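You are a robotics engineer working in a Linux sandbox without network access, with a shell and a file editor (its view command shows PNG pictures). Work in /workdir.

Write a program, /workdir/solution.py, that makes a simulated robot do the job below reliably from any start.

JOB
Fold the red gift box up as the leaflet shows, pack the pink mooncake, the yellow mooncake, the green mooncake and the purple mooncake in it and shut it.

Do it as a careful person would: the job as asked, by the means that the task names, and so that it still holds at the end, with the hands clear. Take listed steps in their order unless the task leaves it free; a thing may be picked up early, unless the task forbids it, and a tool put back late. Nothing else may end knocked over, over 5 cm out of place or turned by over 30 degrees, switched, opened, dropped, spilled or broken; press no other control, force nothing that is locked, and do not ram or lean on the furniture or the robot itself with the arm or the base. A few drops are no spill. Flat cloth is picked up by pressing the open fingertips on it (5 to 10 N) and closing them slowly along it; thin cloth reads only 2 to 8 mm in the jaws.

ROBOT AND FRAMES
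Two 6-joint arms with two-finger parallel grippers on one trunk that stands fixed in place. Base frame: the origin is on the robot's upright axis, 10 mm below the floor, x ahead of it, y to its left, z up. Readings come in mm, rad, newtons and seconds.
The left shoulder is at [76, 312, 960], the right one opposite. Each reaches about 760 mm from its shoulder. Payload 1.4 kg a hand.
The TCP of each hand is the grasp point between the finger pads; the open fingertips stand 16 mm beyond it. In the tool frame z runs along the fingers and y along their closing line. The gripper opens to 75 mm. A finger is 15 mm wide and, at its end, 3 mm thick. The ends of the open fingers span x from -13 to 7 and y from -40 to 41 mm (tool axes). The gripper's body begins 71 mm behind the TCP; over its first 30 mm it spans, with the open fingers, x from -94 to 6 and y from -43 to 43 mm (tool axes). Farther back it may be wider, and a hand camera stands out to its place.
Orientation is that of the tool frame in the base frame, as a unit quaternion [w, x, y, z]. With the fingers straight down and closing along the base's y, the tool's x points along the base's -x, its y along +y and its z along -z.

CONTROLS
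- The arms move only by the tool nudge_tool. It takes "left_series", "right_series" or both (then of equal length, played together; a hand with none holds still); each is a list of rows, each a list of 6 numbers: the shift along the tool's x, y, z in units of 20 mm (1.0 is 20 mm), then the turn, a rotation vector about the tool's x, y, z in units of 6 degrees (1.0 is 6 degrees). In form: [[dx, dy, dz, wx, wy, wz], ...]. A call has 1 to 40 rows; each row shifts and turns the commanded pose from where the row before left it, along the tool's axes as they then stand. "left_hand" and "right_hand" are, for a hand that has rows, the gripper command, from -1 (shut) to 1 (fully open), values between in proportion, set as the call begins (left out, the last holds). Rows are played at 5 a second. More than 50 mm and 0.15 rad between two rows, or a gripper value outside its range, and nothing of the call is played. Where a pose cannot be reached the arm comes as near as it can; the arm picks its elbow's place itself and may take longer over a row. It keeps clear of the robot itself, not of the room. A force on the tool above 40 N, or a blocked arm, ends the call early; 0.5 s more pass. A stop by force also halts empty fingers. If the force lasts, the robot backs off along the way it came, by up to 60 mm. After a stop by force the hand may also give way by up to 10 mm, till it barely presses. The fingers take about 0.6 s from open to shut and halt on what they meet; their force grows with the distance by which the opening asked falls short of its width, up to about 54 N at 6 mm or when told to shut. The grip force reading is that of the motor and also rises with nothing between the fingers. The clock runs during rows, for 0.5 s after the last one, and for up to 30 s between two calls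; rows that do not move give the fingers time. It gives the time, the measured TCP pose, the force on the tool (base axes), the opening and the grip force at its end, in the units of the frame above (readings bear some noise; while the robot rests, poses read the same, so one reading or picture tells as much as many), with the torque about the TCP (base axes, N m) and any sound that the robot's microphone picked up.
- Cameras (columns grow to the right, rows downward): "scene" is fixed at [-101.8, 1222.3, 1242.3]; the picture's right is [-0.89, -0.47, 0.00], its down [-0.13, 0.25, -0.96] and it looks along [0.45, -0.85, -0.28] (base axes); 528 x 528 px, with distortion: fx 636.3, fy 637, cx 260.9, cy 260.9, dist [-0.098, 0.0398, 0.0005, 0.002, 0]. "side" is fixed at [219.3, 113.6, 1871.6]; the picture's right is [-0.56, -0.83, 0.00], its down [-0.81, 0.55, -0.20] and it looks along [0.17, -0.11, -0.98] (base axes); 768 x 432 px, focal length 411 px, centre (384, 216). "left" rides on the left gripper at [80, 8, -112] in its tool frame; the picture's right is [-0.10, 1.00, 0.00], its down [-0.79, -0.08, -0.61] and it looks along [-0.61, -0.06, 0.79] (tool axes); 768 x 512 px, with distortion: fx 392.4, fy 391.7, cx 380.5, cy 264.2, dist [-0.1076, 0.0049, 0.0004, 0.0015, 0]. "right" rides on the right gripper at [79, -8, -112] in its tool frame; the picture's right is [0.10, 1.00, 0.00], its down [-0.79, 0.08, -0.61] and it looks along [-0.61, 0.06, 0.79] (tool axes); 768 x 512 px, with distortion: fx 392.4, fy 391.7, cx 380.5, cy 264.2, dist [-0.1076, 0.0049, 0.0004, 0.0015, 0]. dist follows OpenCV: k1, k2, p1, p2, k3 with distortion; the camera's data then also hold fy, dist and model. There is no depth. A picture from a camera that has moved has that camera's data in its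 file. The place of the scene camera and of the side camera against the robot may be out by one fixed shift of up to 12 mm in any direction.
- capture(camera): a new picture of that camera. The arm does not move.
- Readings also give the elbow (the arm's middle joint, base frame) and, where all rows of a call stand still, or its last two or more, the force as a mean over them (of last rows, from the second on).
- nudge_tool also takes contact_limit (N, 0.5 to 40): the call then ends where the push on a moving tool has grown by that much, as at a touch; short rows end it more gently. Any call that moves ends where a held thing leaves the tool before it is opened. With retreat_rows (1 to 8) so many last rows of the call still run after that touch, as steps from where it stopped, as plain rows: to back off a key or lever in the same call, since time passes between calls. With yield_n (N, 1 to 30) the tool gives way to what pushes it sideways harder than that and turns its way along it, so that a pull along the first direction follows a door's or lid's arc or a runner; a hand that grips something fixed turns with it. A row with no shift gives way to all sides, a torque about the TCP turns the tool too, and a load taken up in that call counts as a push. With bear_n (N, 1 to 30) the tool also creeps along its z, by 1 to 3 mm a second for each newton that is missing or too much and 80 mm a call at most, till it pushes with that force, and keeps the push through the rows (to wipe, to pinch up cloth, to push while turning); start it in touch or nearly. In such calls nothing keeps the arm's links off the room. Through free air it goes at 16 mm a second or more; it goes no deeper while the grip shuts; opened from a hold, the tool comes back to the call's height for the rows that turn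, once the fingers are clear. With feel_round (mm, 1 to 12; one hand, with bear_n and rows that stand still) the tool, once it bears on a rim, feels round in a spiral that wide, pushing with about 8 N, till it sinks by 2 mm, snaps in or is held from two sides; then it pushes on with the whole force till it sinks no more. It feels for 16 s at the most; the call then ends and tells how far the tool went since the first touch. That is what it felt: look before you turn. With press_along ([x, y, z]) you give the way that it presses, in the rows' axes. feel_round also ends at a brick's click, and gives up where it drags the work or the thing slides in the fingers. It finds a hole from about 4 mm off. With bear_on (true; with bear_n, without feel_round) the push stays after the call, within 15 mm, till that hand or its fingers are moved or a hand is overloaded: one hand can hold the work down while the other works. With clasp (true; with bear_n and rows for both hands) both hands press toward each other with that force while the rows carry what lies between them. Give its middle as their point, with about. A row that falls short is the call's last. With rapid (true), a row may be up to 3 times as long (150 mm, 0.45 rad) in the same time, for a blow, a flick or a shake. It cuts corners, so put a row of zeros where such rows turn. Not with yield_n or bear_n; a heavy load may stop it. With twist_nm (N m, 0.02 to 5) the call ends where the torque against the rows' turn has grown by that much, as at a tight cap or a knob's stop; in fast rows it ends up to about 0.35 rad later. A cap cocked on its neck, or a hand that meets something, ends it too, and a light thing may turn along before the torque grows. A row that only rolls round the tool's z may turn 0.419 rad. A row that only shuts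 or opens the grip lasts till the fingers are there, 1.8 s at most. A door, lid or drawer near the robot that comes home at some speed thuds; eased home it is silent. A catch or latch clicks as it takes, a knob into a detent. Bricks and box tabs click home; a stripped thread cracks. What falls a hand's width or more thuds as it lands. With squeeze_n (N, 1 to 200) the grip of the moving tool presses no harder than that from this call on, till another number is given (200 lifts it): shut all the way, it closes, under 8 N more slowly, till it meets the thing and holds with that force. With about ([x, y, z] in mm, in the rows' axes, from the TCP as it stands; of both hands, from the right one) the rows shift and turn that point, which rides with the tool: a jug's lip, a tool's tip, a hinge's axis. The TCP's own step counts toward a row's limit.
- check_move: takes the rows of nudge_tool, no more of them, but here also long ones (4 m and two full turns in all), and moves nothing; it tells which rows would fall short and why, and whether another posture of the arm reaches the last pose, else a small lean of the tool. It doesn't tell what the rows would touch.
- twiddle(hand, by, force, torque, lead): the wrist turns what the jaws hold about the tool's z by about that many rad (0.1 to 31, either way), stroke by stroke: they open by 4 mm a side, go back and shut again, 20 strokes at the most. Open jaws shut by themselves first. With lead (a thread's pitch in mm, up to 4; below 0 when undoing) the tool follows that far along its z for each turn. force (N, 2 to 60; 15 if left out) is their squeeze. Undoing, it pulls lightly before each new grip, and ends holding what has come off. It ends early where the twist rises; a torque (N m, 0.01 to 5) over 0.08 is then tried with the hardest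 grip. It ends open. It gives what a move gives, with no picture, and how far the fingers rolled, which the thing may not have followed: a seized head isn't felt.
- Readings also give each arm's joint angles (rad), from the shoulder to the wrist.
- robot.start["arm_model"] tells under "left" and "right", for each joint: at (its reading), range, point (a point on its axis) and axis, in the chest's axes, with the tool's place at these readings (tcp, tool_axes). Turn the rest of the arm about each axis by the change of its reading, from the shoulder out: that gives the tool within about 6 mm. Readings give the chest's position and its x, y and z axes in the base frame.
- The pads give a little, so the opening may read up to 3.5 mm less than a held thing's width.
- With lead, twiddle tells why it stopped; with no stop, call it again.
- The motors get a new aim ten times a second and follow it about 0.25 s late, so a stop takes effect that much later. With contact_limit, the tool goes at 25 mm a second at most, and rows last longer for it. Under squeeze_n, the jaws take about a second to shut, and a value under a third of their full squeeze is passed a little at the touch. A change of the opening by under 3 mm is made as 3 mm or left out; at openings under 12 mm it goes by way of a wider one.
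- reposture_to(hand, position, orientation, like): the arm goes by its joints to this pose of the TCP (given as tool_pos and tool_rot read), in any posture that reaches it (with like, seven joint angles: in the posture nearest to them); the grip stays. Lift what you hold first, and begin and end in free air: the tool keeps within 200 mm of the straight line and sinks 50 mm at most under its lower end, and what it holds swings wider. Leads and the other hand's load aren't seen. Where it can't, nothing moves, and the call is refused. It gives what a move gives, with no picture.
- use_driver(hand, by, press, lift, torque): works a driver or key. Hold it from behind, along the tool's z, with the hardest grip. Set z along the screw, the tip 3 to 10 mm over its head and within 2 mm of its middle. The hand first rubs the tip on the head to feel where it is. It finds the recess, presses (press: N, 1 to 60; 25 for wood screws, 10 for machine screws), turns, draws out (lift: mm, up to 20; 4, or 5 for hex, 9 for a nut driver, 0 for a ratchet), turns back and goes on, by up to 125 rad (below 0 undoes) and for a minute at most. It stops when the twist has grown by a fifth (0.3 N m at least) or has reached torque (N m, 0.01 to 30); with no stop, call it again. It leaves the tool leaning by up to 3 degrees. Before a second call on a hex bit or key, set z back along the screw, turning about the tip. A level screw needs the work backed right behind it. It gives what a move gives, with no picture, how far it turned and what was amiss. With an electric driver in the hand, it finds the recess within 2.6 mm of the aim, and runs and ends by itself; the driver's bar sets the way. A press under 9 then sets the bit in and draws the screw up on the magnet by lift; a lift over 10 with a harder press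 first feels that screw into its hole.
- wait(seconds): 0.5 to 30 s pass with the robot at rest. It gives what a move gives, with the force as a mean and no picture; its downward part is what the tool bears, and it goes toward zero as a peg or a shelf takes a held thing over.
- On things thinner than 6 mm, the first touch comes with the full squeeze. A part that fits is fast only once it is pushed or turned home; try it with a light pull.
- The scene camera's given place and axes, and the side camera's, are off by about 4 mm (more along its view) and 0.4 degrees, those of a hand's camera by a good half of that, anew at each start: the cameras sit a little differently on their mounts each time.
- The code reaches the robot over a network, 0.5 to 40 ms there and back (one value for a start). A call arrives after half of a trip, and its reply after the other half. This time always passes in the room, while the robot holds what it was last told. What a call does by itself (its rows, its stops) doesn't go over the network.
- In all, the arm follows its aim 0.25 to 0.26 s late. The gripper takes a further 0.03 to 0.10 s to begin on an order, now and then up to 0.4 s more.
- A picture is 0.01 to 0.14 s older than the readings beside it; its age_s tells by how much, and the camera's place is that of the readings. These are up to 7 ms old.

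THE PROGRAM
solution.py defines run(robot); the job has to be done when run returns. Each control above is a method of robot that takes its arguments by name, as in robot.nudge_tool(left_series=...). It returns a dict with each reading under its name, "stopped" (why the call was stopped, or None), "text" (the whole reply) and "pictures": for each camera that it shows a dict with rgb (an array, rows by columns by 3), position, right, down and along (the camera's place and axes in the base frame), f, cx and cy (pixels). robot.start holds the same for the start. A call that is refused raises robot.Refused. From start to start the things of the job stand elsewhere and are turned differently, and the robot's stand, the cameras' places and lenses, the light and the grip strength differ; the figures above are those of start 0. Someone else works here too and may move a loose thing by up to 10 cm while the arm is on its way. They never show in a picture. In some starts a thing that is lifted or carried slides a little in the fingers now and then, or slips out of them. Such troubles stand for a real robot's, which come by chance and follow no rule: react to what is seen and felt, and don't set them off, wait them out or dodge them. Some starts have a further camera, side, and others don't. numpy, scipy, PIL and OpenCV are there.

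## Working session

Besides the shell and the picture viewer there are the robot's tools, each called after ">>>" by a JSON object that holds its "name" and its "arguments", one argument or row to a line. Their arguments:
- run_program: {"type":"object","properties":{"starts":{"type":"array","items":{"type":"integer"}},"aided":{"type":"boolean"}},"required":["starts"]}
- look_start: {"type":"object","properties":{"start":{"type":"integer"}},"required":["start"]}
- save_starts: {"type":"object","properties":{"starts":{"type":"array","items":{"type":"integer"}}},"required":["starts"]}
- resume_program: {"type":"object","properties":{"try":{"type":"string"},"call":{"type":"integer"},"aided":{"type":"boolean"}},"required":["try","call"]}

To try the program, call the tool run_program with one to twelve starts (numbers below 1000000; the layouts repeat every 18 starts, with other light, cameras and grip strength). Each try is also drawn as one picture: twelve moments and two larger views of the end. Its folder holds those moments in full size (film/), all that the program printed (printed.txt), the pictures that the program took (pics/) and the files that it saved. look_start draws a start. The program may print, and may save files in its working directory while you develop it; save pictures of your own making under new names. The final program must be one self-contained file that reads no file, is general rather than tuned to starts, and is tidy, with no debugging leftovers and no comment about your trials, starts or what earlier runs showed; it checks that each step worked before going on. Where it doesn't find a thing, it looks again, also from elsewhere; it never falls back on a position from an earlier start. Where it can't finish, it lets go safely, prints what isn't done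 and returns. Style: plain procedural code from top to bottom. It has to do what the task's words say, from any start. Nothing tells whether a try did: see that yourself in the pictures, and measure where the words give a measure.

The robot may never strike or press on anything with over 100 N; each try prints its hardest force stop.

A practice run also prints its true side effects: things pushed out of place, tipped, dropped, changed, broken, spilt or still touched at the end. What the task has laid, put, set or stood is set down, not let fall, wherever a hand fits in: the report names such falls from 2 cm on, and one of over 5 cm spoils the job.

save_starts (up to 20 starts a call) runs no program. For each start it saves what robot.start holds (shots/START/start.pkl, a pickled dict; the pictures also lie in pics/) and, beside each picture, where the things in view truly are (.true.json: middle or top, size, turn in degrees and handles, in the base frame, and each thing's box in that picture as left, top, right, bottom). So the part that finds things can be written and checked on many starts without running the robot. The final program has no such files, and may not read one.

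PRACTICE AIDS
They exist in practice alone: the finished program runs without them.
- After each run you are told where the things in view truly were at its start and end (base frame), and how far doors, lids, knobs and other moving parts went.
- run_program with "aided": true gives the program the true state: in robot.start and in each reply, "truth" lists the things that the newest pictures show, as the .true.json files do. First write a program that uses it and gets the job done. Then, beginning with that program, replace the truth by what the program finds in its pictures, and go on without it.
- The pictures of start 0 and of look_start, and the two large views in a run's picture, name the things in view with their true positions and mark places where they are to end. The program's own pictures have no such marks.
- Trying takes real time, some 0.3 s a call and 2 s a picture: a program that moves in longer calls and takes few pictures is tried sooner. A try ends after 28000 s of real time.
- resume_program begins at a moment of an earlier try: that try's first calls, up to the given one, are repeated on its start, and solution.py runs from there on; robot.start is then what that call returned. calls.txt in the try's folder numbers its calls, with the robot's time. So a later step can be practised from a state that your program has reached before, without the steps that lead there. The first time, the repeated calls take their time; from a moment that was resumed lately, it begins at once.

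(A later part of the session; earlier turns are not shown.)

```bash
cd /workdir && cat src/c_steps.py
```

```text
# ---------------------------------------------------------------- getting ready

UP = np.array([0.0, 0.0, 1.0])
FREE = np.zeros(3)


def park(robot, hands, **options):
    move(robot, {hand: [(np.array([230, -430 * SIDE[hand], 960]), DOWN, FREE)] for hand in hands}, speed=220, **options)


def fixed_cameras(robot):
    return [camera for camera in ("scene", "side") if camera in robot.start["pictures"]]


def look_around(robot, x, y, z, outward, tilt):
    """Pictures from both hands, held alike over the table."""
    move(robot, {hand: [(np.array([x, -y * s, z]), turn("z", -outward * s) @ turn("y", -tilt) @ DOWN, FREE)]
                 for hand, s in SIDE.items()}, speed=220, rest=0.4)
    return [photograph(robot, hand) for hand in HANDS]


def find_blank(shots):
    """Set the belief to where the flat blank shows; tell whether it was found."""
    guesses = [np.r_[x + 60 * sin(heading), y - 60 * cos(heading), belief[2], heading, belief[4:]]
               for x in (350, 450, 550) for y in range(-400, 401, 100) for heading in range(-180, 180, 30)]
    guesses.sort(key=lambda state: -overlap(shots, state))
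    guesses = [next(state for state in guesses if state[3] == heading) for heading in range(-180, 180, 30)]
    belief[:] = max((climb(shots, state, {0: 20, 1: 20, 3: 6}) for state in guesses), key=lambda state: overlap(shots, state))
    return overlap(shots, belief) > 60000


def learn_from(shot):
    """Refine the box's place and the errors of one camera and its arm."""
    free = np.r_[BOX, 20:62]
    for reaches in ((24, 16, 10, 6, 4, 3, 2, 2), (60, 50, 40, 30, 24, 16, 10, 6, 4, 3, 2, 2)):
        state, spread = fit([shot], free, reaches=reaches)
        share, count = agreement(shot, state)
        say('   learn', shot['camera'], '%.2f' % share, count, state[:4])
        if share > 0.8 and count > 80:
            return accept(free, state, spread)


def calibrate(robot, hand):
    """Learn an arm's errors from its camera's views of the flat blank; give the pictures."""
    middle = np.r_[belief[:3] + turn("z", belief[3]) @ [0, 40, 0] - [40, 0, 0], -90]
    shots = []
    for view in (((150, -20, 170), (0, 10, 10)), ((60, 0, 150), (50, 10, 10)), ((60, 80, 110), (10, 15, 25)),
                 ((130, 40, 70), (-30, 45, 0)), ((170, 0, 60), (0, 5, 10)), ((40, -50, 80), (90, 25, 0)),
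                 ((50, 0, 70), (80, 10, 20)), ((60, 0, 60), (0, 20, 15)), ((200, -20, 150), (70, 35, 10))):
        goal = box_pose(hand, *view, box=middle)
        if joints_for(hand, *goal)[1] > 0.03:
            move(robot, {hand: [goal]}, speed=220, rest=0.2, gap=0)
            shots.append(photograph(robot, hand))
            learn_from(shots[-1])
    park(robot, [hand])
    return shots


def survey(robot):
    belief[:3] = 450, 0, 740
    shots = look_around(robot, 230, 430, 960, 0, 0) + [photograph(robot, camera) for camera in fixed_cameras(robot)]
    shots += look_around(robot, 350, 260, 1010, 0, 30) + look_around(robot, 330, 200, 980, -35, 10)
    for hand in HANDS:
        found = [find_fingertips(shot) for shot in shots if shot["camera"] == hand]
        say('mount', found)
        arms[hand]["mount"] = np.median([shift for shift in found if shift is not None] or [FREE], axis=0)
    park(robot, HANDS)
    if not find_blank(shots):
        raise Unfinished("the flat box was not found")
    say('found', belief[:4], overlap(shots, belief))
    for shot in sorted(shots[::-1], key=lambda shot: shot["camera"] in HANDS):
        learn_from(shot)
    return shots + calibrate(robot, "left") + calibrate(robot, "right")


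def reach(hand, goals):
    return min(joints_for(hand, *box_pose(hand, *goal))[1] for goal in goals)


def hold(robot, hand, u, v, attitude, push=(0, 0, -20), gap=0):
    go(robot, hand, ((u + 20, v - 30, 110), attitude), ((u, v - 15, 65), attitude), ((u, v, 15), attitude), gap=gap, speed=200, rest=0.2)
    go(robot, hand, ((u, v, 1), attitude), speed=35)
    move(robot, {hand: [shifted(hand, where(hand), push=push)]}, lead=0)


def let_go(robot, hand, shift=(20, 0, 100)):
    pose = where(hand)
    move(robot, {hand: [shifted(hand, pose, way) for way in (3 * UP, 12 * UP, shift)]})


def curl(robot, hand, edge, inward, length, attitude, roll, squeeze):
    """Bend up a flap that lies flat: one finger pins the card past its crease, the other lifts its edge.

    attitude(a) is the hand's attitude when it has rolled by a degrees over the pinning finger.
    """
    inward, gap = np.array([*inward, 0.0]), min(75, length + 19)
    middle, push = [*edge, 0] + (gap / 2 - 5.5) * inward, -(6 + 1.1 * squeeze) * UP
    along = shifted(hand, where(hand), push=inward)[2]
    go(robot, hand, (middle + 70 * UP, attitude(-2)), (middle + 14 * UP, attitude(-2)), gap=gap, rest=0.4)
    middle[:2] += (middle - in_box(hand))[:2] * 0.5
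    go(robot, hand, (middle - UP, attitude(-2)), speed=30)
    middle = in_box(hand) * [1, 1, 0] + UP
    go(robot, hand, (middle, attitude(-3.5), push))
    for level in np.arange(-2.6, 1.5, 0.7):
        go(robot, hand, (middle, attitude(level), push))
        if np.cross(along, UP) @ arms[hand]["torque"] > -0.1:
            break
    go(robot, hand, (middle, attitude(level), push), gap=0, squeeze_n=squeeze, rest=0.6)
    pin = middle + (gap / 2 + 4) * inward
    for a in np.linspace(3, roll, int(roll / 7) + 1):
        push = push + 0.5 * (np.interp(a, (8, 16), (3, 5)) + along @ arms[hand]["force"]) * inward
        goal = pin + (arms[hand]["gap"] / 2 + 4) * (sin(a + 2) * UP - cos(a + 2) * inward), attitude(a), push - a / 10 * UP
        if arms[hand]["gap"] < length - 4 or reach(hand, [goal]) < 0.02:
            break
        go(robot, hand, goal, rest=1.6 * (a == roll))
    move(robot, {hand: [(*aim_of(hand), -10 * UP)]}, gap=min(75, arms[hand]["gap"] + 6), squeeze_n=200)
    let_go(robot, hand, 50 * UP - 25 * inward)


def drag(robot, x, y, heading):
    """Slide the blank over the table under a fingertip of each hand."""
    swing, start = wrap(heading - belief[3]), belief[:3].copy()
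    def way(hand, share, height=0.0, push=0.0):
        spot = lambda t: start + t * (np.r_[x, y, start[2]] - start) + turn("z", swing * (t - 0.5)) @ [0, -108 * SIDE[hand], 0]
        ahead = spot(share + 0.01) - spot(share)
        tool = turn("x", 35 * SIDE[hand]) @ turn("z", 90 * SIDE[hand]) @ DOWN
        return spot(share) + sole(tool) + (CARD + height) * UP, tool, push * (0.45 * ahead / (np.linalg.norm(ahead) + 1e-6) - UP)
    move(robot, {hand: [way(hand, 0, 120), way(hand, 0, 14)] for hand in HANDS}, gap=0, rest=0.2)
    move(robot, {hand: [way(hand, 0, -2), (*way(hand, 0)[:2], -9 * UP)] for hand in HANDS}, speed=35)
    move(robot, {hand: [way(hand, share, 0, 9) for share in np.linspace(0, 1, 7)] for hand in HANDS}, speed=70)
    move(robot, {hand: [(*where(hand), -8 * UP), (*way(hand, 1, 4),), way(hand, 1, 120)] for hand in HANDS})


def on_panel(hand, panel, spot, angles, clear=0.0):
    """A spot just outside a panel, and the way that folds it, with creases at these angles (mirrored box frame)."""
    state = belief.copy()
    state[BOX] = 0
    state[[FOLD[name] for name in angles]] = list(angles.values())
    rotation, shift = panel_frames(state)[panel]
    mirror = np.array([SIDE[hand], 1, 1])
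    return np.maximum((rotation @ (mirror * [*spot, -clear]) + shift) * mirror, (-999, -999, 0.5)), rotation[:, 2] * mirror


def back_wall(robot, hand):
    refresh()
    rake = next((r for r in (15, 25, 35) if reach(hand, [((88, 195, 24), (0, -40, r)), ((93, 195, 0), (0, 0, r))]) > 0.08), 42)
    say('rake', rake)
    curl(robot, hand, (126.6, 195), (-1, 0), 49, lambda a: (0, -a, rake), 36, 12)
    refresh()
    wing, name = hand + " lid wing", "back wall"
    if angle(wing) < 15: return
    def fork(a, force):
        place, normal = on_panel(hand, "lid", (80, 190), {name: a}, 1)
        return np.maximum(place, (0, 0, 4)), (0.8 * a, 67, np.interp(a, (0, 50), (10, 0))), normal * force, 37.5
    go(robot, hand, ((160, 190, 50), (0, 67, 10), FREE, 37.5), gap=75)
    hold(robot, OTHER[hand], 45, -25, (90, 42, 10), (0, 0, -24))
    go(robot, hand, ((150, 190, 14), (0, 67, 10), FREE, 37.5), rest=.4)
    go(robot, hand, ((135, 190, 4), (0, 67, 10), FREE, 37.5), fork(0, 0), speed=35)
    snap(robot, 'scene', hand)
    go(robot, hand, *[fork(a, 3) for a in (5, 15, 30, 45, 60, 80, 100)], speed=80)
    snap(robot, 'scene', hand)
    go(robot, hand, fork(75, 0), fork(50, 0))
    move(robot, {hand: [shifted(hand, aim_of(hand), (80, -15, 20))]})
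    let_go(robot, OTHER[hand], (80, 0, 60))


def on_wall(hand, a, depth=30, push=(0, 0, 0)):
    """A goal with the front wall between the jaws when it stands at this angle."""
    return hinged(box_pose(hand, (35 + 0.3 * (30 - depth), -64, 60 - depth), (90, 36, 0)), -64, 0, 90 - a, push)


def front_wall(robot, hand):
    other, bend = OTHER[hand], angle("back wall")
    def on_lid(a, clear=2):
        return on_panel(other, "lid", (20, 160), {"back wall": a}, -clear)[0], (90, 22, 18)
    def rocked(a, floor, depth=30):
        return hinged(on_wall(hand, a, depth), 64, 0, -floor)
    go(robot, other, ((150, 60, 150), (80, 22, 18)), on_lid(bend, 25), gap=0)
    go(robot, other, *[on_lid(a) for a in np.linspace(bend, 2, 6)], speed=50)
    move(robot, {hand: [box_pose(hand, (150, -80, 230), (80, 40, 30)), rocked(0, bend, -30)]}, gap=60, rest=0.2)
    snap(robot, 'scene', hand)
    move(robot, {hand: [rocked(0, bend)]}, speed=70)
    grip(robot, hand, 0, 40, 1.4)
    go(robot, other, ((30, 155, 30), (90, 22, 18)), ((200, 130, 110), (80, 30, 15)), ((260, 60, 200), (40, 30, 15)))
    move(robot, {hand: [rocked(90 * t, bend * (1 - t)) for t in np.linspace(0.2, 1, 5)]}, speed=70)
    snap(robot, 'scene')
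    move(robot, {hand: [on_wall(hand, a, 30, -4 * UP) for a in (110, 130)]}, speed=70, rest=3)
    move(robot, {hand: [on_wall(hand, a, 30, -2 * UP) for a in (110, 90)]}, speed=70)


def press_crease(robot, hand, face):
    """Press a wall that is bent far inward until its ears give a little, so that it springs back to upright."""
    go(robot, hand, face(140, 8), rest=0.2, speed=60)
    first = in_box(hand)[2]
    for force in np.arange(11, 25, 1.5):
        go(robot, hand, face(132 + force, force), rest=0.2)
        if in_box(hand)[2] < first - 6:
            break
    robot.wait(seconds=5)


def set_back(robot, hand):
    name = "back wall"
    def face(a, force, down=0, v=104, u=50):
        place, normal = on_panel(hand, name, (u, v), {name: a}, 5)
        return place, (0, np.interp(a, (100, 140), (68, 42)), 0), normal * force - down * UP
    start = angle(name) - 10
    go(robot, hand, face(90, 0, 0, 180, 190), face(start, 0, 0, 180, 160), gap=0)
    hold(robot, OTHER[hand], 135, -18, (25, 50, 0), (0, 0, -24))
    go(robot, hand, face(start, 0, 0, 180), face(90, 1.5, 0, 180), face(112, 2, 0, 178), speed=100)
    go(robot, hand, face(114, 1.5, 3, 170), face(125, 2, 4, 130), face(135, 2, 5, 110), speed=60)
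    press_crease(robot, hand, lambda a, force: face(a, 3, force - 2))
    go(robot, hand, face(138, 2, 3), face(115, 0, 0, 125), face(95, 0, 0, 150), face(75, 0, 0, 170), face(75, 0, 0, 180, 170), speed=100)
    let_go(robot, OTHER[hand], (60, 0, 120))


def set_front(robot, hand):
    name = "front wall"
    def face(a, force, down=0):
        place, normal = on_panel(hand, name, (50, -104), {name: a}, 4)
        return place, (90, 32, np.interp(a, (80, 140), (22, 10))), normal * force - down * UP
    away = (75, -115, 90), (90, 32, 22)
    go(robot, hand, away, gap=0)
    hold(robot, OTHER[hand], 45, 17, (90, 40, 0), (0, 0, -24), 20)
    go(robot, hand, face(angle(name) - 18, 0), rest=0.2)
    go(robot, hand, face(100, 1.5), face(120, 3), face(135, 5), speed=60)
    press_crease(robot, hand, face)
    go(robot, hand, face(138, 5), *[face(a, 0) for a in (120, 95, 65)], away, speed=100)
    let_go(robot, OTHER[hand], (80, -10, 100))


def between(a, marks, values):
    """Interpolate between tuples."""
    return np.array([np.interp(a, marks, column) for column in zip(*values)])


def clasp(robot, hand, u=35):
    """Take the upright front wall between the jaws."""
    attitude = (90, 36, 0)
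    v = on_panel(hand, "front wall", (u, -115), {})[0][1]
    go(robot, hand, ((u + 30, v - 10, 130), attitude), ((u, v, 70), attitude), gap=45, speed=200, rest=0.2)
    go(robot, hand, ((u, -65, 30), attitude), speed=70)
    go(robot, hand, ((u, -64, 30), attitude), gap=0, squeeze_n=25, rest=1.0)
    belief[FOLD["front wall"]] = 90


def unclasp(robot, hand):
    pose = where(hand)
    move(robot, {hand: [shifted(hand, pose, 2 * UP)]})
    move(robot, {hand: [shifted(hand, pose, 2 * UP)]}, gap=45, squeeze_n=200, rest=0.2)
    move(robot, {hand: [shifted(hand, pose, way) for way in (55 * UP, (60, -15, 100))]})


def carry(robot, hand, x, y, heading):
    """Slide the clasped box to a place."""
    place, tool = aim_of(hand)
    swing = turn("z", wrap(heading - belief[3]))
    move(robot, {hand: [([x, y, belief[2]] + swing @ (place - belief[:3]), swing @ tool, FREE)]}, speed=70, rest=0.2)
    belief[[0, 1, 3]] = x, y, heading


def ear_goal(hand, end, a, force=0.0):
    name = f"{hand} {end} ear"
    place, normal = on_panel(hand, name, (126, 83 if end == "back" else -83), {name: a}, 6)
    return place, between(a, (55, 142), ((0, 59, 0), (-25, 52, 42) if end == 'back' else (-12, 53, 20))), normal * force


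def bear_down(robot, hand, force=15):
    move(robot, {hand: [shifted(hand, where(hand), push=-force * UP)]}, lead=0)


def ear(robot, hand, end):
    start = ear_goal(hand, end, angle(f"{hand} {end} ear"))[0][1]
    start += (start - 64 * np.sign(start)) * 0.5 + 16 * np.sign(start)
    go(robot, hand, ((215, start, 80), (0, 60, 0)), gap=0)
    go(robot, hand, ((185, start, 32), (0, 60, 0)), ((122, start, 23), (0, 60, 0)), speed=100, rest=0.2)
    go(robot, hand, *[ear_goal(hand, end, a, 1.2) for a in (-10, 10, 30, 55, 80, 104, 125, 146)], speed=60, rest=3)
    go(robot, hand, *[ear_goal(hand, end, a) for a in (120, 90, 55)], speed=100)
    move(robot, {hand: [shifted(hand, aim_of(hand), (60, 0, 20))]})


def right_back_wall(robot, hand):
    def face(a, force, u=45):
        place, normal = on_panel(hand, "back wall", (u, 175), {"back wall": a}, 7)
        return place, (0, 66, 0), normal * force
    start = angle("back wall") - 12
    go(robot, hand, ((200, 70, 150), (0, 60, 0)), face(start, 0, 160), face(start, 0), gap=0)
    go(robot, hand, face(88 + angle('lid') / 2, 0.5), speed=30, rest=1)
    go(robot, hand, face(80, 0), face(80, 0, 160), ((200, 70, 150), (0, 60, 0)), speed=100)


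def outer_wall(robot, hand):
    name, other = hand + " outer wall", OTHER[hand]
    def fork(a, force):
        place, normal = on_panel(hand, name, (155, -22), {name: a}, 2)
        return np.maximum(place, (0, -99, 6)), between(a, (0, 90), ((0, 67, 0), (0, 55, 20))), normal * force, 37.5
    held = aim_of(other)
    go(robot, hand, ((235, -22, 60), (0, 67, 0), FREE, 37.5), gap=75)
    move(robot, {other: [shifted(other, held, 42 * UP)]}, speed=80)
    go(robot, hand, ((226, -22, 14), (0, 67, 0), FREE, 37.5), speed=60, rest=0.2)
    go(robot, hand, ((218, -22, 6), (0, 67, 0), FREE, 37.5), fork(0, 0), speed=50)
    move(robot, {other: [shifted(other, held)], hand: [box_pose(hand, *fork(6, 1))]}, speed=40)
    bear_down(robot, other)
    go(robot, hand, *[fork(a, 3) for a in (15, 30, 45, 60, 75, 90, 100)], speed=60, rest=2)
    snap(robot, 'scene', hand)
    go(robot, hand, fork(70, 0), fork(35, 0), *[((230, -22, z), (0, 60, 10), FREE, 37.5) for z in (40, 90)], speed=100)


def inner_wall(robot, hand):
    other, clicks = OTHER[hand], notes["clicks"]
    def tip(u, z, lean, push=FREE):
        return (u, 5, z), (0, lean, 32), push, -27
    move(robot, {other: [hinged(where(other), -64, 0, 2, -15 * UP)]})
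    go(robot, hand, tip(215, 110, 55), tip(205, 65, 55), gap=52)
    go(robot, hand, tip(160, 55, 55), tip(125, 80, 45, (-1, 0, .5)), tip(93, 90, 32, (-2, 0, 0)), speed=70)
    go(robot, hand, tip(76, 88, 22, (-3.5, 0, -1.5)), tip(60, 78, 14, (-2, 0, -3.5)), tip(54, 61, 8, (0, 0, -5)), speed=40)
    go(robot, hand, tip(54, 42, 5, (0, 0, -4)), tip(60, 26, 3, (0, 0, -3)), ((86, 5, 20), (0, 0, 28)), speed=40)
    grip(robot, hand, 26)
    go(robot, hand, ((82, 0, 4), (0, 3, 22)), speed=40)
    for _ in range(8):
        grip(robot, hand, 0, 45, 1.2)
        grip(robot, hand, 0, 4, 1.2)
        if arms[hand]["gap"] < 11:
            break
    for force in (0, 7, 14, 19, 24, 29):
        if notes["clicks"] >= clicks + 2:
            break
        go(robot, hand, ((84.5, 24 + 0.6 * force, 12 + 0.5 * force), (0, 0, 50 + 0.2 * force), -force * UP), speed=40, rest=0.2)
    move(robot, {hand: [shifted(hand, where(hand), 2 * UP)]})
    grip(robot, hand, 40)
    go(robot, hand, ((86, 0, 80), (0, 0, 35)), ((150, -20, 130), (0, 20, 20)))


def lean_lid_back(robot, hand):
    def face(a, force):
        place, normal = on_panel(hand, "lid", (35, 215), {"lid": a}, -5)
        return place, (0, 35, 52), -normal * force
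    start = angle("lid") + 14
    go(robot, hand, ((150, 0, 160), (0, 35, 40)), face(start, 0), gap=0)
    go(robot, hand, face(-15, 2), face(-45, 2), speed=70, rest=2)
    go(robot, hand, face(-20, 0), face(5, 0), ((150, 0, 160), (0, 35, 40)), speed=100)
```

```bash
cd /workdir && cat src/d_pack.py src/e_lid.py src/z_dev.py exp/h2.py
```

```text
# ---------------------------------------------------------------- the mooncakes

def over(x, y, yaw, tilt, height):
    """A goal for a hand that holds a mooncake this high above the table."""
    return np.array([x, y, belief[2] + 8 + height]), turn("z", yaw) @ turn("y", -tilt) @ DOWN, FREE


def take_cake(robot, hand, x, y, yaw, tilt):
    move(robot, {hand: [over(x, y, yaw, tilt, 130), over(x, y, yaw, tilt, 40)]}, gap=70, speed=200, rest=0.2)
    move(robot, {hand: [over(x, y, yaw, tilt, 2)]}, speed=50, rest=0.2)
    grip(robot, hand, 0, 4, 2.4)
    snap(robot, hand)
    move(robot, {hand: [over(x, y, yaw, tilt, 110)]})


def pack_cake(robot, hand, u, v, tilt):
    go(robot, hand, ((u + 90, -20, 110), (0, 0, tilt)), ((u, min(v, 10), 85), (0, 0, tilt)), ((u, v, 42), (0, 0, tilt)), rest=0.2)
    snap(robot, hand)
    go(robot, hand, ((u, v, 7), (0, 0, tilt)), speed=35, rest=0.2)
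    grip(robot, hand, 54)
    go(robot, hand, ((u, v - 5, 42), (0, 0, tilt)), speed=70)
    go(robot, hand, ((u, min(v, 10), 85), (0, 0, tilt)), ((u + 90, -20, 120), (0, 0, tilt)))


# ---------------------------------------------------------------- the lid

def on_flap(hand, panel, spot, slant, angles, back=0.0):
    """A goal with one of the lid's flaps between the jaws, the fingers slanting inward from above."""
    state, s = belief.copy(), SIDE[hand]
    state[[FOLD[name] for name in angles]] = list(angles.values())
    rotation, shift = panel_frames(state)[panel]
    along, across = np.array([-s * sin(slant), -cos(slant), 0]), np.array([s * cos(slant), -sin(slant), 0])
    return rotation @ ([s * spot[0], spot[1], 0] - back * along) + shift, rotation @ np.array([across, np.cross(along, across), along]).T, FREE


def twist_flap(robot, hand, name, spot, slant, stages):
    def flap(lid, a, back=0.0):
        return on_flap(hand, name, spot, slant, {"lid": lid, name: a}, back)
    def meet(back):
        return flap(angle("lid"), angle(name), back)[0], *flap(max(angle("lid"), 0), angle(name))[1:]
    move(robot, {hand: [box_pose(hand, (220, 0, 170), (60, 40, 10)), meet(60), meet(35)]}, gap=40, rest=0.2)
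    move(robot, {hand: [meet(0)]}, speed=70)
    grip(robot, hand, 0, 25, 1.2)
    move(robot, {hand: [flap(*stage) for stage in stages]}, speed=70, rest=3)
    snap(robot, 'scene')
    lid, a = stages[-1]
    move(robot, {hand: [flap(lid, 0.8 * a), flap(lid / 2, 0.58 * a)]}, speed=70)
    grip(robot, hand, 25)
    move(robot, {hand: [flap(lid / 2, 0.58 * a, 50), box_pose(hand, (200, -20, 180), (40, 40, 20))]})


def lid_wing(robot, hand):
    twist_flap(robot, hand, hand + " lid wing", (108, 203), 55, [(6, a) for a in (20, 40, 60, 80, 100)])


def tuck_flap(robot, hand):
    twist_flap(robot, hand, "tuck flap", (45, 266), 68, [(0, 15), (-6, 35), (-12, 55), (-16, 75), (-18, 95)])


def set_wing(robot, hand, gap):
    def jaws(u, ahead, force=0.0):
        return on_panel(hand, "lid", (u, 185), {}, -ahead)[0], (90, 77, 0), (-force, 0, 0)
    go(robot, hand, ((220, 30, 150), (80, 60, 0)), jaws(120, 5), gap=46, rest=0.2)
    go(robot, hand, jaws(95, 5, 1), jaws(70, 7, 3), jaws(54, 6, 2), speed=50)
    grip(robot, hand, 0, 12, 3)
    snap(robot, hand)
    go(robot, hand, jaws(54, 28), gap=75, squeeze_n=200, speed=25)
    go(robot, hand, jaws(125, 28), ((220, 30, 150), (80, 60, 0)), speed=100)


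def shut_lid(robot, hand):
    other = OTHER[hand]
    def on_tuck(lid, a, radius, force=0.0, down=0.0, clear=1):
        place, normal = on_panel(hand, "tuck flap", (0, 246.3 + radius), {"lid": lid, "tuck flap": a}, clear)
        return place, (90, 35, np.interp(lid, (50, 75), (12, 26))), force * normal - down * UP, -29
    def on_lid(lid, v, rake, force=0.0, clear=1):
        place, normal = on_panel(hand, "lid", (0, v), {"lid": lid}, clear)
        return place, (90, 35, rake), force * normal, 37.5
    lid, a = angle("lid"), angle("tuck flap")
    go(robot, other, ((200, 100, 120), (0, 50, 0)), ((110, 95, 40), (0, 52, 0)), gap=0)
    go(robot, hand, ((150, 20, 240), (70, 45, 15)), on_tuck(lid, a, 42, 0, 0, 24), gap=58, rest=0.2)
    go(robot, hand, on_tuck(lid, a, 32), *[on_tuck(b, a + 6, 32, 2) for b in (10, 25, 40)], speed=50)
    go(robot, other, ((5, 80, 14), (8, 52, 0)), rest=0.2, speed=100)
    go(robot, other, ((0, 74, 1), (8, 52, 0)), speed=35)
    bear_down(robot, other, 12)
    go(robot, hand, *[on_tuck(*stage) for stage in ((47, 78, 34, 3.5), (52, 98, 34, 5), (56, 111, 33, 5, 1), (63, 111, 32, 4.5, 1.5),
                                                    (70, 108, 31, 4, 2), (77, 102, 29, 3, 2.5))], speed=35)
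    snap(robot, 'scene', hand)
    go(robot, hand, (*on_lid(77, 182, 10, 3)[:3], 29), speed=35)
    go(robot, hand, on_lid(80, 182, 0, 4), on_lid(90, 182, -10, 8), gap=75, speed=35, rest=3)
    go(robot, hand, on_lid(86, 182, -10), on_lid(80, 182, 0, 0, 50), speed=35)
    let_go(robot, other, (100, 20, 40))
    go(robot, hand, ((0, -45, 110), (90, 30, 10)), gap=0)
    go(robot, hand, ((0, -48, 63), (90, 30, 10), -3 * UP), ((0, -48, 60), (90, 30, 10), -12 * UP), speed=35, rest=6)
    go(robot, hand, ((0, -48, 66), (90, 30, 10)), ((0, -48, 100), (90, 30, 10)), speed=35)
    go(robot, HANDS, ((220, 0, 150), (80, 50, 0)))

# ======== development harness
import pickle as _pk, sys as _sys
np.set_printoptions(precision=1, suppress=True, linewidth=200)
D = dict(n=0, log=[], tr={}, shown={}, sur=False, quiet=False)
def say(*a):
    if D['sur']:
        if not D['quiet']: print(*a)
    else:
        with open('out.txt', 'a') as f: print(*a, file=f)
def _short(n): return ''.join(w[0] for w in n.replace('red gift box ', '').split()).upper()
def fmt(v, d=0): return '(' + ' '.join(('%.' + str(d) + 'f') % (round(x, d) + 0.) for x in v) + ')'
def _state(full=False):
    o = []
    for n, t in D['tr'].items():
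        if 'now' in t: s = '%d' % round(t['now'])
        elif 'yaw' in t and 'centre' in t: s = '%.0f,%.0f,%.0f/%.0f' % (*t['centre'], t['yaw']) + ('t%d' % t['tilt'] if t.get('tilt', 0) >= 1 else '')
        else: continue
        v = np.array([t['now']] if 'now' in t else [*t['centre'], t['yaw'], t.get('tilt', 0)])
        if (full and s != '0') or np.abs(v - D['shown'].get(n, 0)).max() > (1.5 if 'now' in t else 2.5): o.append(_short(n) + '=' + s); D['shown'][n] = v
    return ' '.join(sorted(o))
def _saved(): return _pk.dumps((belief, covariance, arms, D['n'], dict(D['tr'], off={'off': D['off']}) if 'off' in D else D['tr'], globals().get('notes')))
_MID = {'inner wall': (181.5, 0), 'front ear': (113.5, -91.8), 'back ear': (113.5, 91.8), 'wall top': (150, 0), 'outer wall': (117.6, 0), 'front wall': (0, -93), 'back wall': (0, 93), 'lid wing': (98.3, 186.3), 'lid': (0, 184.3), 'tuck flap': (0, 272)}
def _infer(truth):
    T = {t['name'][13:]: t for t in truth if 'now' in t}; B = D['tr'].get('red gift box')
    if D['sur'] or not T or not B or B.get('tilt', 0) > 1: return
    up = lambda n: [] if n == 'floor' else [n] + up(PANELS[n][0])
    hid = sorted({p for n in T for p in up(n)} - set(T))
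    if not hid: return
    st = np.zeros(69); st[:4] = *B['centre'][:2], B['centre'][2] - 1.25, B['yaw']
    for n in CREASES: st[FOLD[n]] = true_angle(n)
    ix = [FOLD[n] for n in hid]; x0 = st[ix].copy()
    def res(x):
        st[ix] = x; F = panel_frames(st); r = [(x - x0) * .03]
        for n, t in T.items():
            u, v = _MID[n.replace('left ', '').replace('right ', '')]; r.append(F[n][0] @ [-u if 'left' in n else u, v, 0] + F[n][1] - t['centre'])
        return np.concatenate(r)
    for n, x, o in zip(hid, least_squares(res, x0, max_nfev=8).x, x0):
        if abs(x - o) > 3: D['tr']['red gift box ' + n] = dict(name=n, now=x)
class _Spy:
    def __init__(o, r):
        o.r = r; o.start = r.start; o.Refused = r.Refused; o.keep(r.start, 0)
    def keep(o, r, n=1):
        D['n'] += n; D['last'] = r
        for t in r.get('truth') or []: D['tr'][t['name']] = t
        _infer(r.get('truth') or [])
        if not D['sur']: D['log'].append(dict(r, n=D['n'], saved=_saved()))
        s = [l for l in (r.get('text') or '').split('\n') if 'of reach' in l or 'sound' in l or 'heard' in l or 'click' in l or 'thud' in l]
        if s and n: say('   SOUND', s)
        return r
    def __getattr__(o, k): return lambda **a: o.keep(getattr(o.r, k)(**a))
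_move = move
def move(robot, ways, **k):
    f = _sys._getframe(1)
    while f.f_code.co_name in ('go',): f = f.f_back
    n = len(list(ways.values())[0])
    if D.get('split') and n > 1 and f.f_code.co_name in D['split']:
        for i in range(n): r = move(robot, {h: w[i:i + 1] for h, w in ways.items()}, **dict(k, rest=k.get('rest', 0) * (i == n - 1)))
        return r
    try: return _move(robot, ways, **k)
    finally:
        o = []
        for h in ways:
            B = turn('z', -belief[3]) * np.array([[SIDE[h]], [1], [1]]); a = B @ (aim_of(h)[0] - sole(aim_of(h)[1]) - belief[:3]); m = min(joints_for(h, *w)[1] for w in ways[h])
            o += [h[0] + fmt(a) + 'e' + fmt(in_box(h) - a) + 'F' + fmt(B @ arms[h]['force']) + ('g%.1f/%.0f' % (arms[h]['gap'], D['last'].get(h + '_gripper_force', 0)) if 1 < arms[h]['gap'] < 74 else '') + ('LIM%.2f' % m if m < .02 else '')]
        say(D['n'], f.f_code.co_name[:7], *o, _state(), D['last'].get('hits', ''), (D['last'].get('stopped') or '')[:70])
        if D['sur']: robot.r.shot('%d' % D['n'])
_grip = grip
def grip(robot, h, *a, **k):
    r = _grip(robot, h, *a, **k); say(D['n'], 'grip', h[0], a, fmt(in_box(h)), 'g%.1f/%.0f' % (arms[h]['gap'], r.get(h + '_gripper_force', 0)), _state(), r['stopped'] or ''); return r
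def true_angle(n): return D["tr"].get("red gift box " + n, {}).get("now") or 0
def from_truth(folds=True):
    t = D['tr']['red gift box']; belief[:4] = *t['centre'][:2], t['centre'][2] - 1.25, t['yaw']
    for n in CREASES if folds else (): belief[FOLD[n]] = true_angle(n) or 0
def refresh():
    if 'off' not in D:
        b = belief[:4].copy(); from_truth(); D['off'] = b - belief[:4]
    z = belief[2]; from_truth(); belief[:4] += D['off']; belief[2] = z
def snap(robot, *cams):
    if not D['sur']:
        for c in cams: robot.capture(camera=c)
_run = globals().get('run')
def run(robot):
    take_readings(robot.start) if 'left_tool_pos' in robot.start else None
    if globals().get('SAVED'):
        import zlib; here = np.r_[robot.start['left_tool_pos'], robot.start['right_tool_pos']] if 'left_tool_pos' in robot.start else 0
        b, c, a, D['n'], D['tr'], nt = _pk.loads(zlib.decompress(min(SAVED, key=lambda s: np.linalg.norm(np.array(s[0]) - here))[1])); belief[:len(b)] = b; covariance[:len(b), :len(b)] = c; arms.update(a)
        if nt: notes.update(nt)
        D.update(D['tr'].pop('off', {}))
        if 'left_tool_pos' in robot.start: take_readings(robot.start)
    else:
        for arm in arms.values(): arm.update(told=arm['read'], aim=arm['joints'], drift=np.zeros(6), push=np.zeros(3), mount=np.zeros(3))
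    robot = _Spy(robot)
    try: main(robot)
    except Unfinished as e: say('UNFINISHED', e)
    finally:
        say('END t=%.0f' % D['last'].get('t', 0), _state(True))
        if not D['sur']:
            for e in D['log']:
                e['pictures'] = {c: dict(p, rgb=cv2.imencode('.jpg', p['rgb'], [1, 96])[1]) for c, p in (e.get('pictures') or {}).items()}
            _pk.dump(D['log'], open('log.pkl', 'wb'))
def main(robot):
    shots=survey(robot)
    t=D['tr']['red gift box'];say('RESULT',belief[:4]-np.r_[t['centre'],t['yaw']]+[0,0,1.25,0])
    _pk.dump(([{k:(cv2.imencode('.png',v)[1] if k in('rgb','hidden') else v) for k,v in s.items() if k not in('red','edge','vote')} for s in shots],_saved()),open('shots.pkl','wb'))
```

```bash
cd /workdir; cat dry.py cl.py ld.py; ls exp; ls runs | tail -20
```

```text
"""dry run: record the goals of every step in the box frame"""
from fl import *
import cl,sys
REC={};cur=[None]
class R:
    def wait(o,**k): pass
def mv(robot,ways,gap=None,**k):
    for h,w in ways.items():
        a=arms[h]
        if gap is not None: a['gap']=gap
        for g in w:
            old=a.get('pose',g)
            for t in (.5,1):
                p,Rr=blend(old,g,t);H=turn('z',-belief[3])
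                if t==1 or a.get('step')==cur[0]: REC.setdefault(cur[0],[]).append((h,H@(p-belief[:3]),H@Rr,a['gap']))
            a['pose']=g[:2];a['step']=cur[0]
def gr(robot,h,gap,*a,**k): arms[h]['gap']=gap
for h in HANDS: arms[h].update(gap=0,force=np.zeros(3),torque=np.zeros(3),pose=(np.array([230,-430*SIDE[h],960.]),DOWN))
cl.move=mv;cl.grip=gr;cl.where=cl.aim_of=lambda h:arms[h]['pose'];cl.snap=cl.say=cl.refresh=lambda *a:None;cl.box_pose=bp
def step(name,f,*a,**ang):
    cur[0]=name
    for n in CREASES: belief[FOLD[n]]=ang.get(sh(n),0)
    f(R(),*a)
def margins(name,ps):
    H=turn('z',ps[2]);o=np.array([ps[0],ps[1],740]);m=[];c=[]
    for h,p,Rr,gap in REC[name]:
        p=o+H@p;Rr=H@Rr;m.append(inverse(h,p,Rr)[1]);V=np.vstack(BODY)@Rr.T+p;cs,r=spheres(h,p,Rr)
        c.append(min(np.maximum(V[:,0]-165,V[:,2]-888).min(),(np.maximum(cs[:,0]-165,cs[:,2]-888)-r).min(),(np.hypot(V[:,0]-70,abs(V[:,1])-300)-70).min()))
    return min(m),min(c),int(np.argmin(m))
def record():
    belief[:4]=345,0,740,-90
    for h in HANDS:
        s=h[0].upper()
        belief[:4]=345,0,740,-90
        step('curl'+s,lambda r:(cl.go(r,h,((98,195,70),(0,0,35)),((98,195,0),(0,0,35)),((88,195,22),(0,-33,35)),gap=68)))
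        c=cl.curl;cl.curl=lambda *a:None;step('fork'+s,cl.back_wall,h,RLW=20,LLW=20);cl.curl=c
        step('front'+s,cl.front_wall,h,BW=48)
        belief[:4]=412,0,740,-90
        step('setb'+s,cl.set_back,h,BW=45,FW=70)
        step('clasp'+s,cl.clasp,h,BW=85,FW=75)
        step('ear'+s,lambda r:(cl.ear(r,h,'front'),cl.ear(r,h,'back')),BW=85,FW=90,RBE=-20,LBE=-20)
        step('x',cl.clasp,OTHER[h],BW=85,FW=75)
        step('outer'+s,cl.outer_wall,h,BW=80,FW=90)
        step('nudge'+s,cl.right_back_wall,h,BW=80,FW=90)
        step('inner'+s,cl.inner_wall,h,BW=88,FW=90)
        step('pack'+s,lambda r:(cl.pack_cake(r,h,30,31,35),cl.pack_cake(r,h,30,-24,20)),**B)
        step('wing'+s,lambda r:(cl.lid_wing(r,h),cl.set_wing(r,h,0)),**B)
        step('tuck'+s,cl.tuck_flap,h,**B)
        step('shut'+s,cl.shut_lid,h,**B,TF=49)
    del REC['x']
record()
if __name__=='__main__':
    P=eval(sys.argv[1])
    print(' '*8,*['%14s'%str(p).replace(' ','') for p in P])
    for n in REC: print('%-8s'%n,*['%5.2f[%2d]%5s'%(m,i,'%d'%c if c<15 else '') for m,c,i in [margins(n,p) for p in P]])
"""clearance checks for design"""
import numpy as np,glob,itertools
from scipy.spatial import ConvexHull
exec(''.join(open(f).read() for f in sorted(glob.glob('/workdir/src/[a-y]*.py'))))
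belief[20:]=0;np.set_printoptions(precision=2,suppress=True,linewidth=170)
def _pts(o):
    o=np.array(o,float);e=np.vstack([np.linspace(a,b,int(np.linalg.norm(b-a)/5)+2) for a,b in zip(o,np.roll(o,1,0))])
    g=np.array([(u,v) for u in np.arange(o[:,0].min(),o[:,0].max(),9) for v in np.arange(o[:,1].min(),o[:,1].max(),9) if cv2.pointPolygonTest(np.float32(o),(u,v),True)>3]).reshape(-1,2)
    p=np.vstack([e,g]);return np.c_[p,np.zeros(len(p))]
PT={n:_pts(p[3]) for n,p in PANELS.items()}
def slab(L): return np.array([(x,y,z) for z,x0,x1,t in L for x in(x0,x1) for y in(0,t)],float)
FING=[slab([(-12,-15,6,4.5),(-28,-32,6,8)]),slab([(-28,-32,6,8),(-38,-45,6,12)]),slab([(-38,-45,6,12),(-61,-95,6,22),(-70,-95,6,24)])]
BODY=[corners((-95,6),(-45,45),(-71,-105)),corners((-78,-10),(-34,34),(-100,-182)),corners((70,102),(-16,16),(-126,-156)),corners((-10,80),(-6,6),(-140,-155))]
EQ=lambda v:np.unique(ConvexHull(v).equations.round(4),axis=0)
FE=[EQ(v) for v in FING];BE=[EQ(v) for v in BODY]
ZT=[999]
def sh(n): return ''.join(w[0] for w in n.split()).upper()
def cloud(ang,skip=()):
    if isinstance(ang,list): c=[cloud(a) for a in ang];return np.vstack([x[0] for x in c]),np.concatenate([x[1] for x in c])
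    st=belief.copy()
    for n in CREASES: st[FOLD[n]]=ang.get(sh(n),0)
    if 'T' in ang: st[TILT]=ang['T']
    F=panel_frames(st);N=[n for n in F if sh(n) not in skip]
    return np.vstack([PT[n]@F[n][0].T+F[n][1] for n in N]),np.concatenate([[sh(n)]*len(PT[n]) for n in N])
def spheres(hand,p,R):
    q=inverse(hand,p,R)[0];W=p+R@[-44,0,-182.3];B=turn('z',SIDE[hand]*np.degrees(q[0]));pit=q[1]+q[2]+q[3]-np.pi
    f=B@[np.cos(pit),0,-np.sin(pit)];u=B@[np.sin(pit),0,np.cos(pit)];J4=W+74*u
    E=np.array([60,-300*SIDE[hand],960])+B@[20+264*np.sin(q[1]),0,264*np.cos(q[1])]
    return np.array([W,W+45*f,W+45*f+40*u,J4,J4*.8+E*.2,J4*.6+E*.4]),np.array([38,40,36,48,42,42])
def verts(hand,goal,gap):
    p,R,_=box_pose(hand,*goal);V=np.vstack([(v+[0,gap/2,0])*[1,s,1] for v in FING for s in(1,-1)]+BODY);return V@R.T+p
def dense(hand,goal,gap):
    p,R,_=box_pose(hand,*goal);P=[]
    for v in [(v+[0,gap/2,0])*[1,s,1] for v in FING for s in(1,-1)]+BODY:
        P+=[np.linspace(a,b,5) for a,b in itertools.combinations(v,2)]
    c,r=spheres(hand,p,R);d=np.array([x for x in itertools.product((-1,0,1),repeat=3) if any(x)]);d=d/np.linalg.norm(d,axis=1)[:,None]
    return np.vstack([np.unique(np.vstack(P).round(),axis=0)@R.T+p]+[a+b*d for a,b in zip(c,r)])
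def clear(hand,goal,C,gap=0,bonus={},touch={}):
    """min clearance (mm), what, reach margin. touch: extra allowance for fingers only"""
    p,R,_=box_pose(hand,*goal);P,N=C;L=(P-p)@R;A=np.c_[L[:,0],abs(L[:,1])-gap/2,L[:,2]]
    df=np.min([(A@e[:,:3].T+e[:,3]).max(1) for e in FE],0)
    for k,b in touch.items(): df=df+b*(N==k)*(P[:,2]<belief[2]+ZT[0])
    c,r=spheres(hand,p,R);ds=[df]+[(L@e[:,:3].T+e[:,3]).max(1) for e in BE]+[(np.linalg.norm(P[:,None]-c,axis=2)-r).min(1)]
    o=[(d.min(),k+'~'+N[d.argmin()]) for d,k in zip(ds,('fing','body','neck','cam','stalk','wrist'))]
    V=verts(hand,goal,gap);o.append((V[np.r_[8:24,32:len(V)],2].min()-belief[2]+4,'table'))
    def chest(V,r=0): return (np.maximum(V[:,0]-155,V[:,2]-878)-r).min()
    def post(V,r=0): return (np.hypot(V[:,0]-70,abs(V[:,1])-300)-60-r).min()
    o.append((min(chest(V),chest(c,r),post(V),post(c,r))-10,'chest'))
    return (*min(o),joints_for(hand,p,R)[1])
def best(hand,place,ang,poses,gap=0,jaw=0,touch={},grid=None,other=None,top=3,cap=18):
    grid=grid or (range(-60,151,15),range(-20,71,10),range(-30,61,10));S={a:(99,'') for a in itertools.product(*grid)}
    for ps in poses:
        belief[:4]=ps[0],ps[1],740,ps[2];C=cloud(ang)
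        if other: d=dense(OTHER[hand],*other);C=np.vstack([C[0],d]),np.r_[C[1],['hand']*len(d)]
        for a in list(S):
            g=(place,a,FREE,jaw);m=joints_for(hand,*box_pose(hand,*g))[1]
            if m<0: del S[a];continue
            d,w,m=clear(hand,g,C,gap,touch=touch);S[a]=min(S[a],(round(d),w),(round(m*150),'reach'))
            if S[a][0]<-15: del S[a]
    return sorted(S.items(),key=lambda x:-x[1][0])[:top]
def path(hand,items,poses,gap=0,touch={},other=None):
    for g,ang in items:
        r=[]
        for ps in poses:
            belief[:4]=ps[0],ps[1],740,ps[2];C=cloud(ang)
            if other: d=dense(OTHER[hand],*other);C=np.vstack([C[0],d]),np.r_[C[1],['hand']*len(d)]
            r.append(clear(hand,g,C,gap,touch=touch))
        print(np.round(g[0]),np.round(g[1]),'%.0f %s'%min(r)[:2],'m%.2f'%min(x[2] for x in r))
import pickle,glob,sys,time
exec(''.join(open(f).read() for f in sorted(glob.glob('/workdir/src/*.py'))))
def load(run):
    L=pickle.load(open(glob.glob(f'/workdir/runs/{run}*')[0]+'/log.pkl','rb'))
    for e in L:
        for p in e['pictures'].values(): p['rgb']=cv2.imdecode(p['rgb'],1)
    return L
def restore(e):
    b,c,a,D['n'],D['tr'],nt=pickle.loads(e['saved']);belief[:]=b;covariance[:]=c;arms.update(a)
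    if nt: notes.update(nt)
    if 'left_tool_pos' in e: take_readings(e)
def restore(e):
    b,c,a,D['n'],D['tr'],nt=pickle.loads(e['saved']);belief[:len(b)]=b;covariance[:len(b),:len(b)]=c;arms.update(a)
    if nt: notes.update(nt)
    if 'left_tool_pos' in e: take_readings(e)
def shots_of(d):
    S,sv=pickle.load(open(d+'/shots.pkl','rb'));restore(dict(saved=sv))
    for s in S: s['rgb']=cv2.imdecode(s['rgb'],1);s['hidden']=cv2.imdecode(s['hidden'],0);s['red']=np.uint8(redness(s['rgb'])>.3)
    return S
cm.py
e1.py
e2.py
e3.py
e4.py
e5.py
e6.py
f1.py
f2.py
g1.py
g2.py
g3.py
g4.py
h1.py
h2.py
h3.py
h4.py
064_start2
065_start2
066_start2
067_start2
068_start2
069_start2
070_start2
071_start2
072_start2
073_start2
074_start2
075_start2
077_start18
077_start19
077_start23
077_start25
077_start29
077_start31
077_start32
077_start35
```

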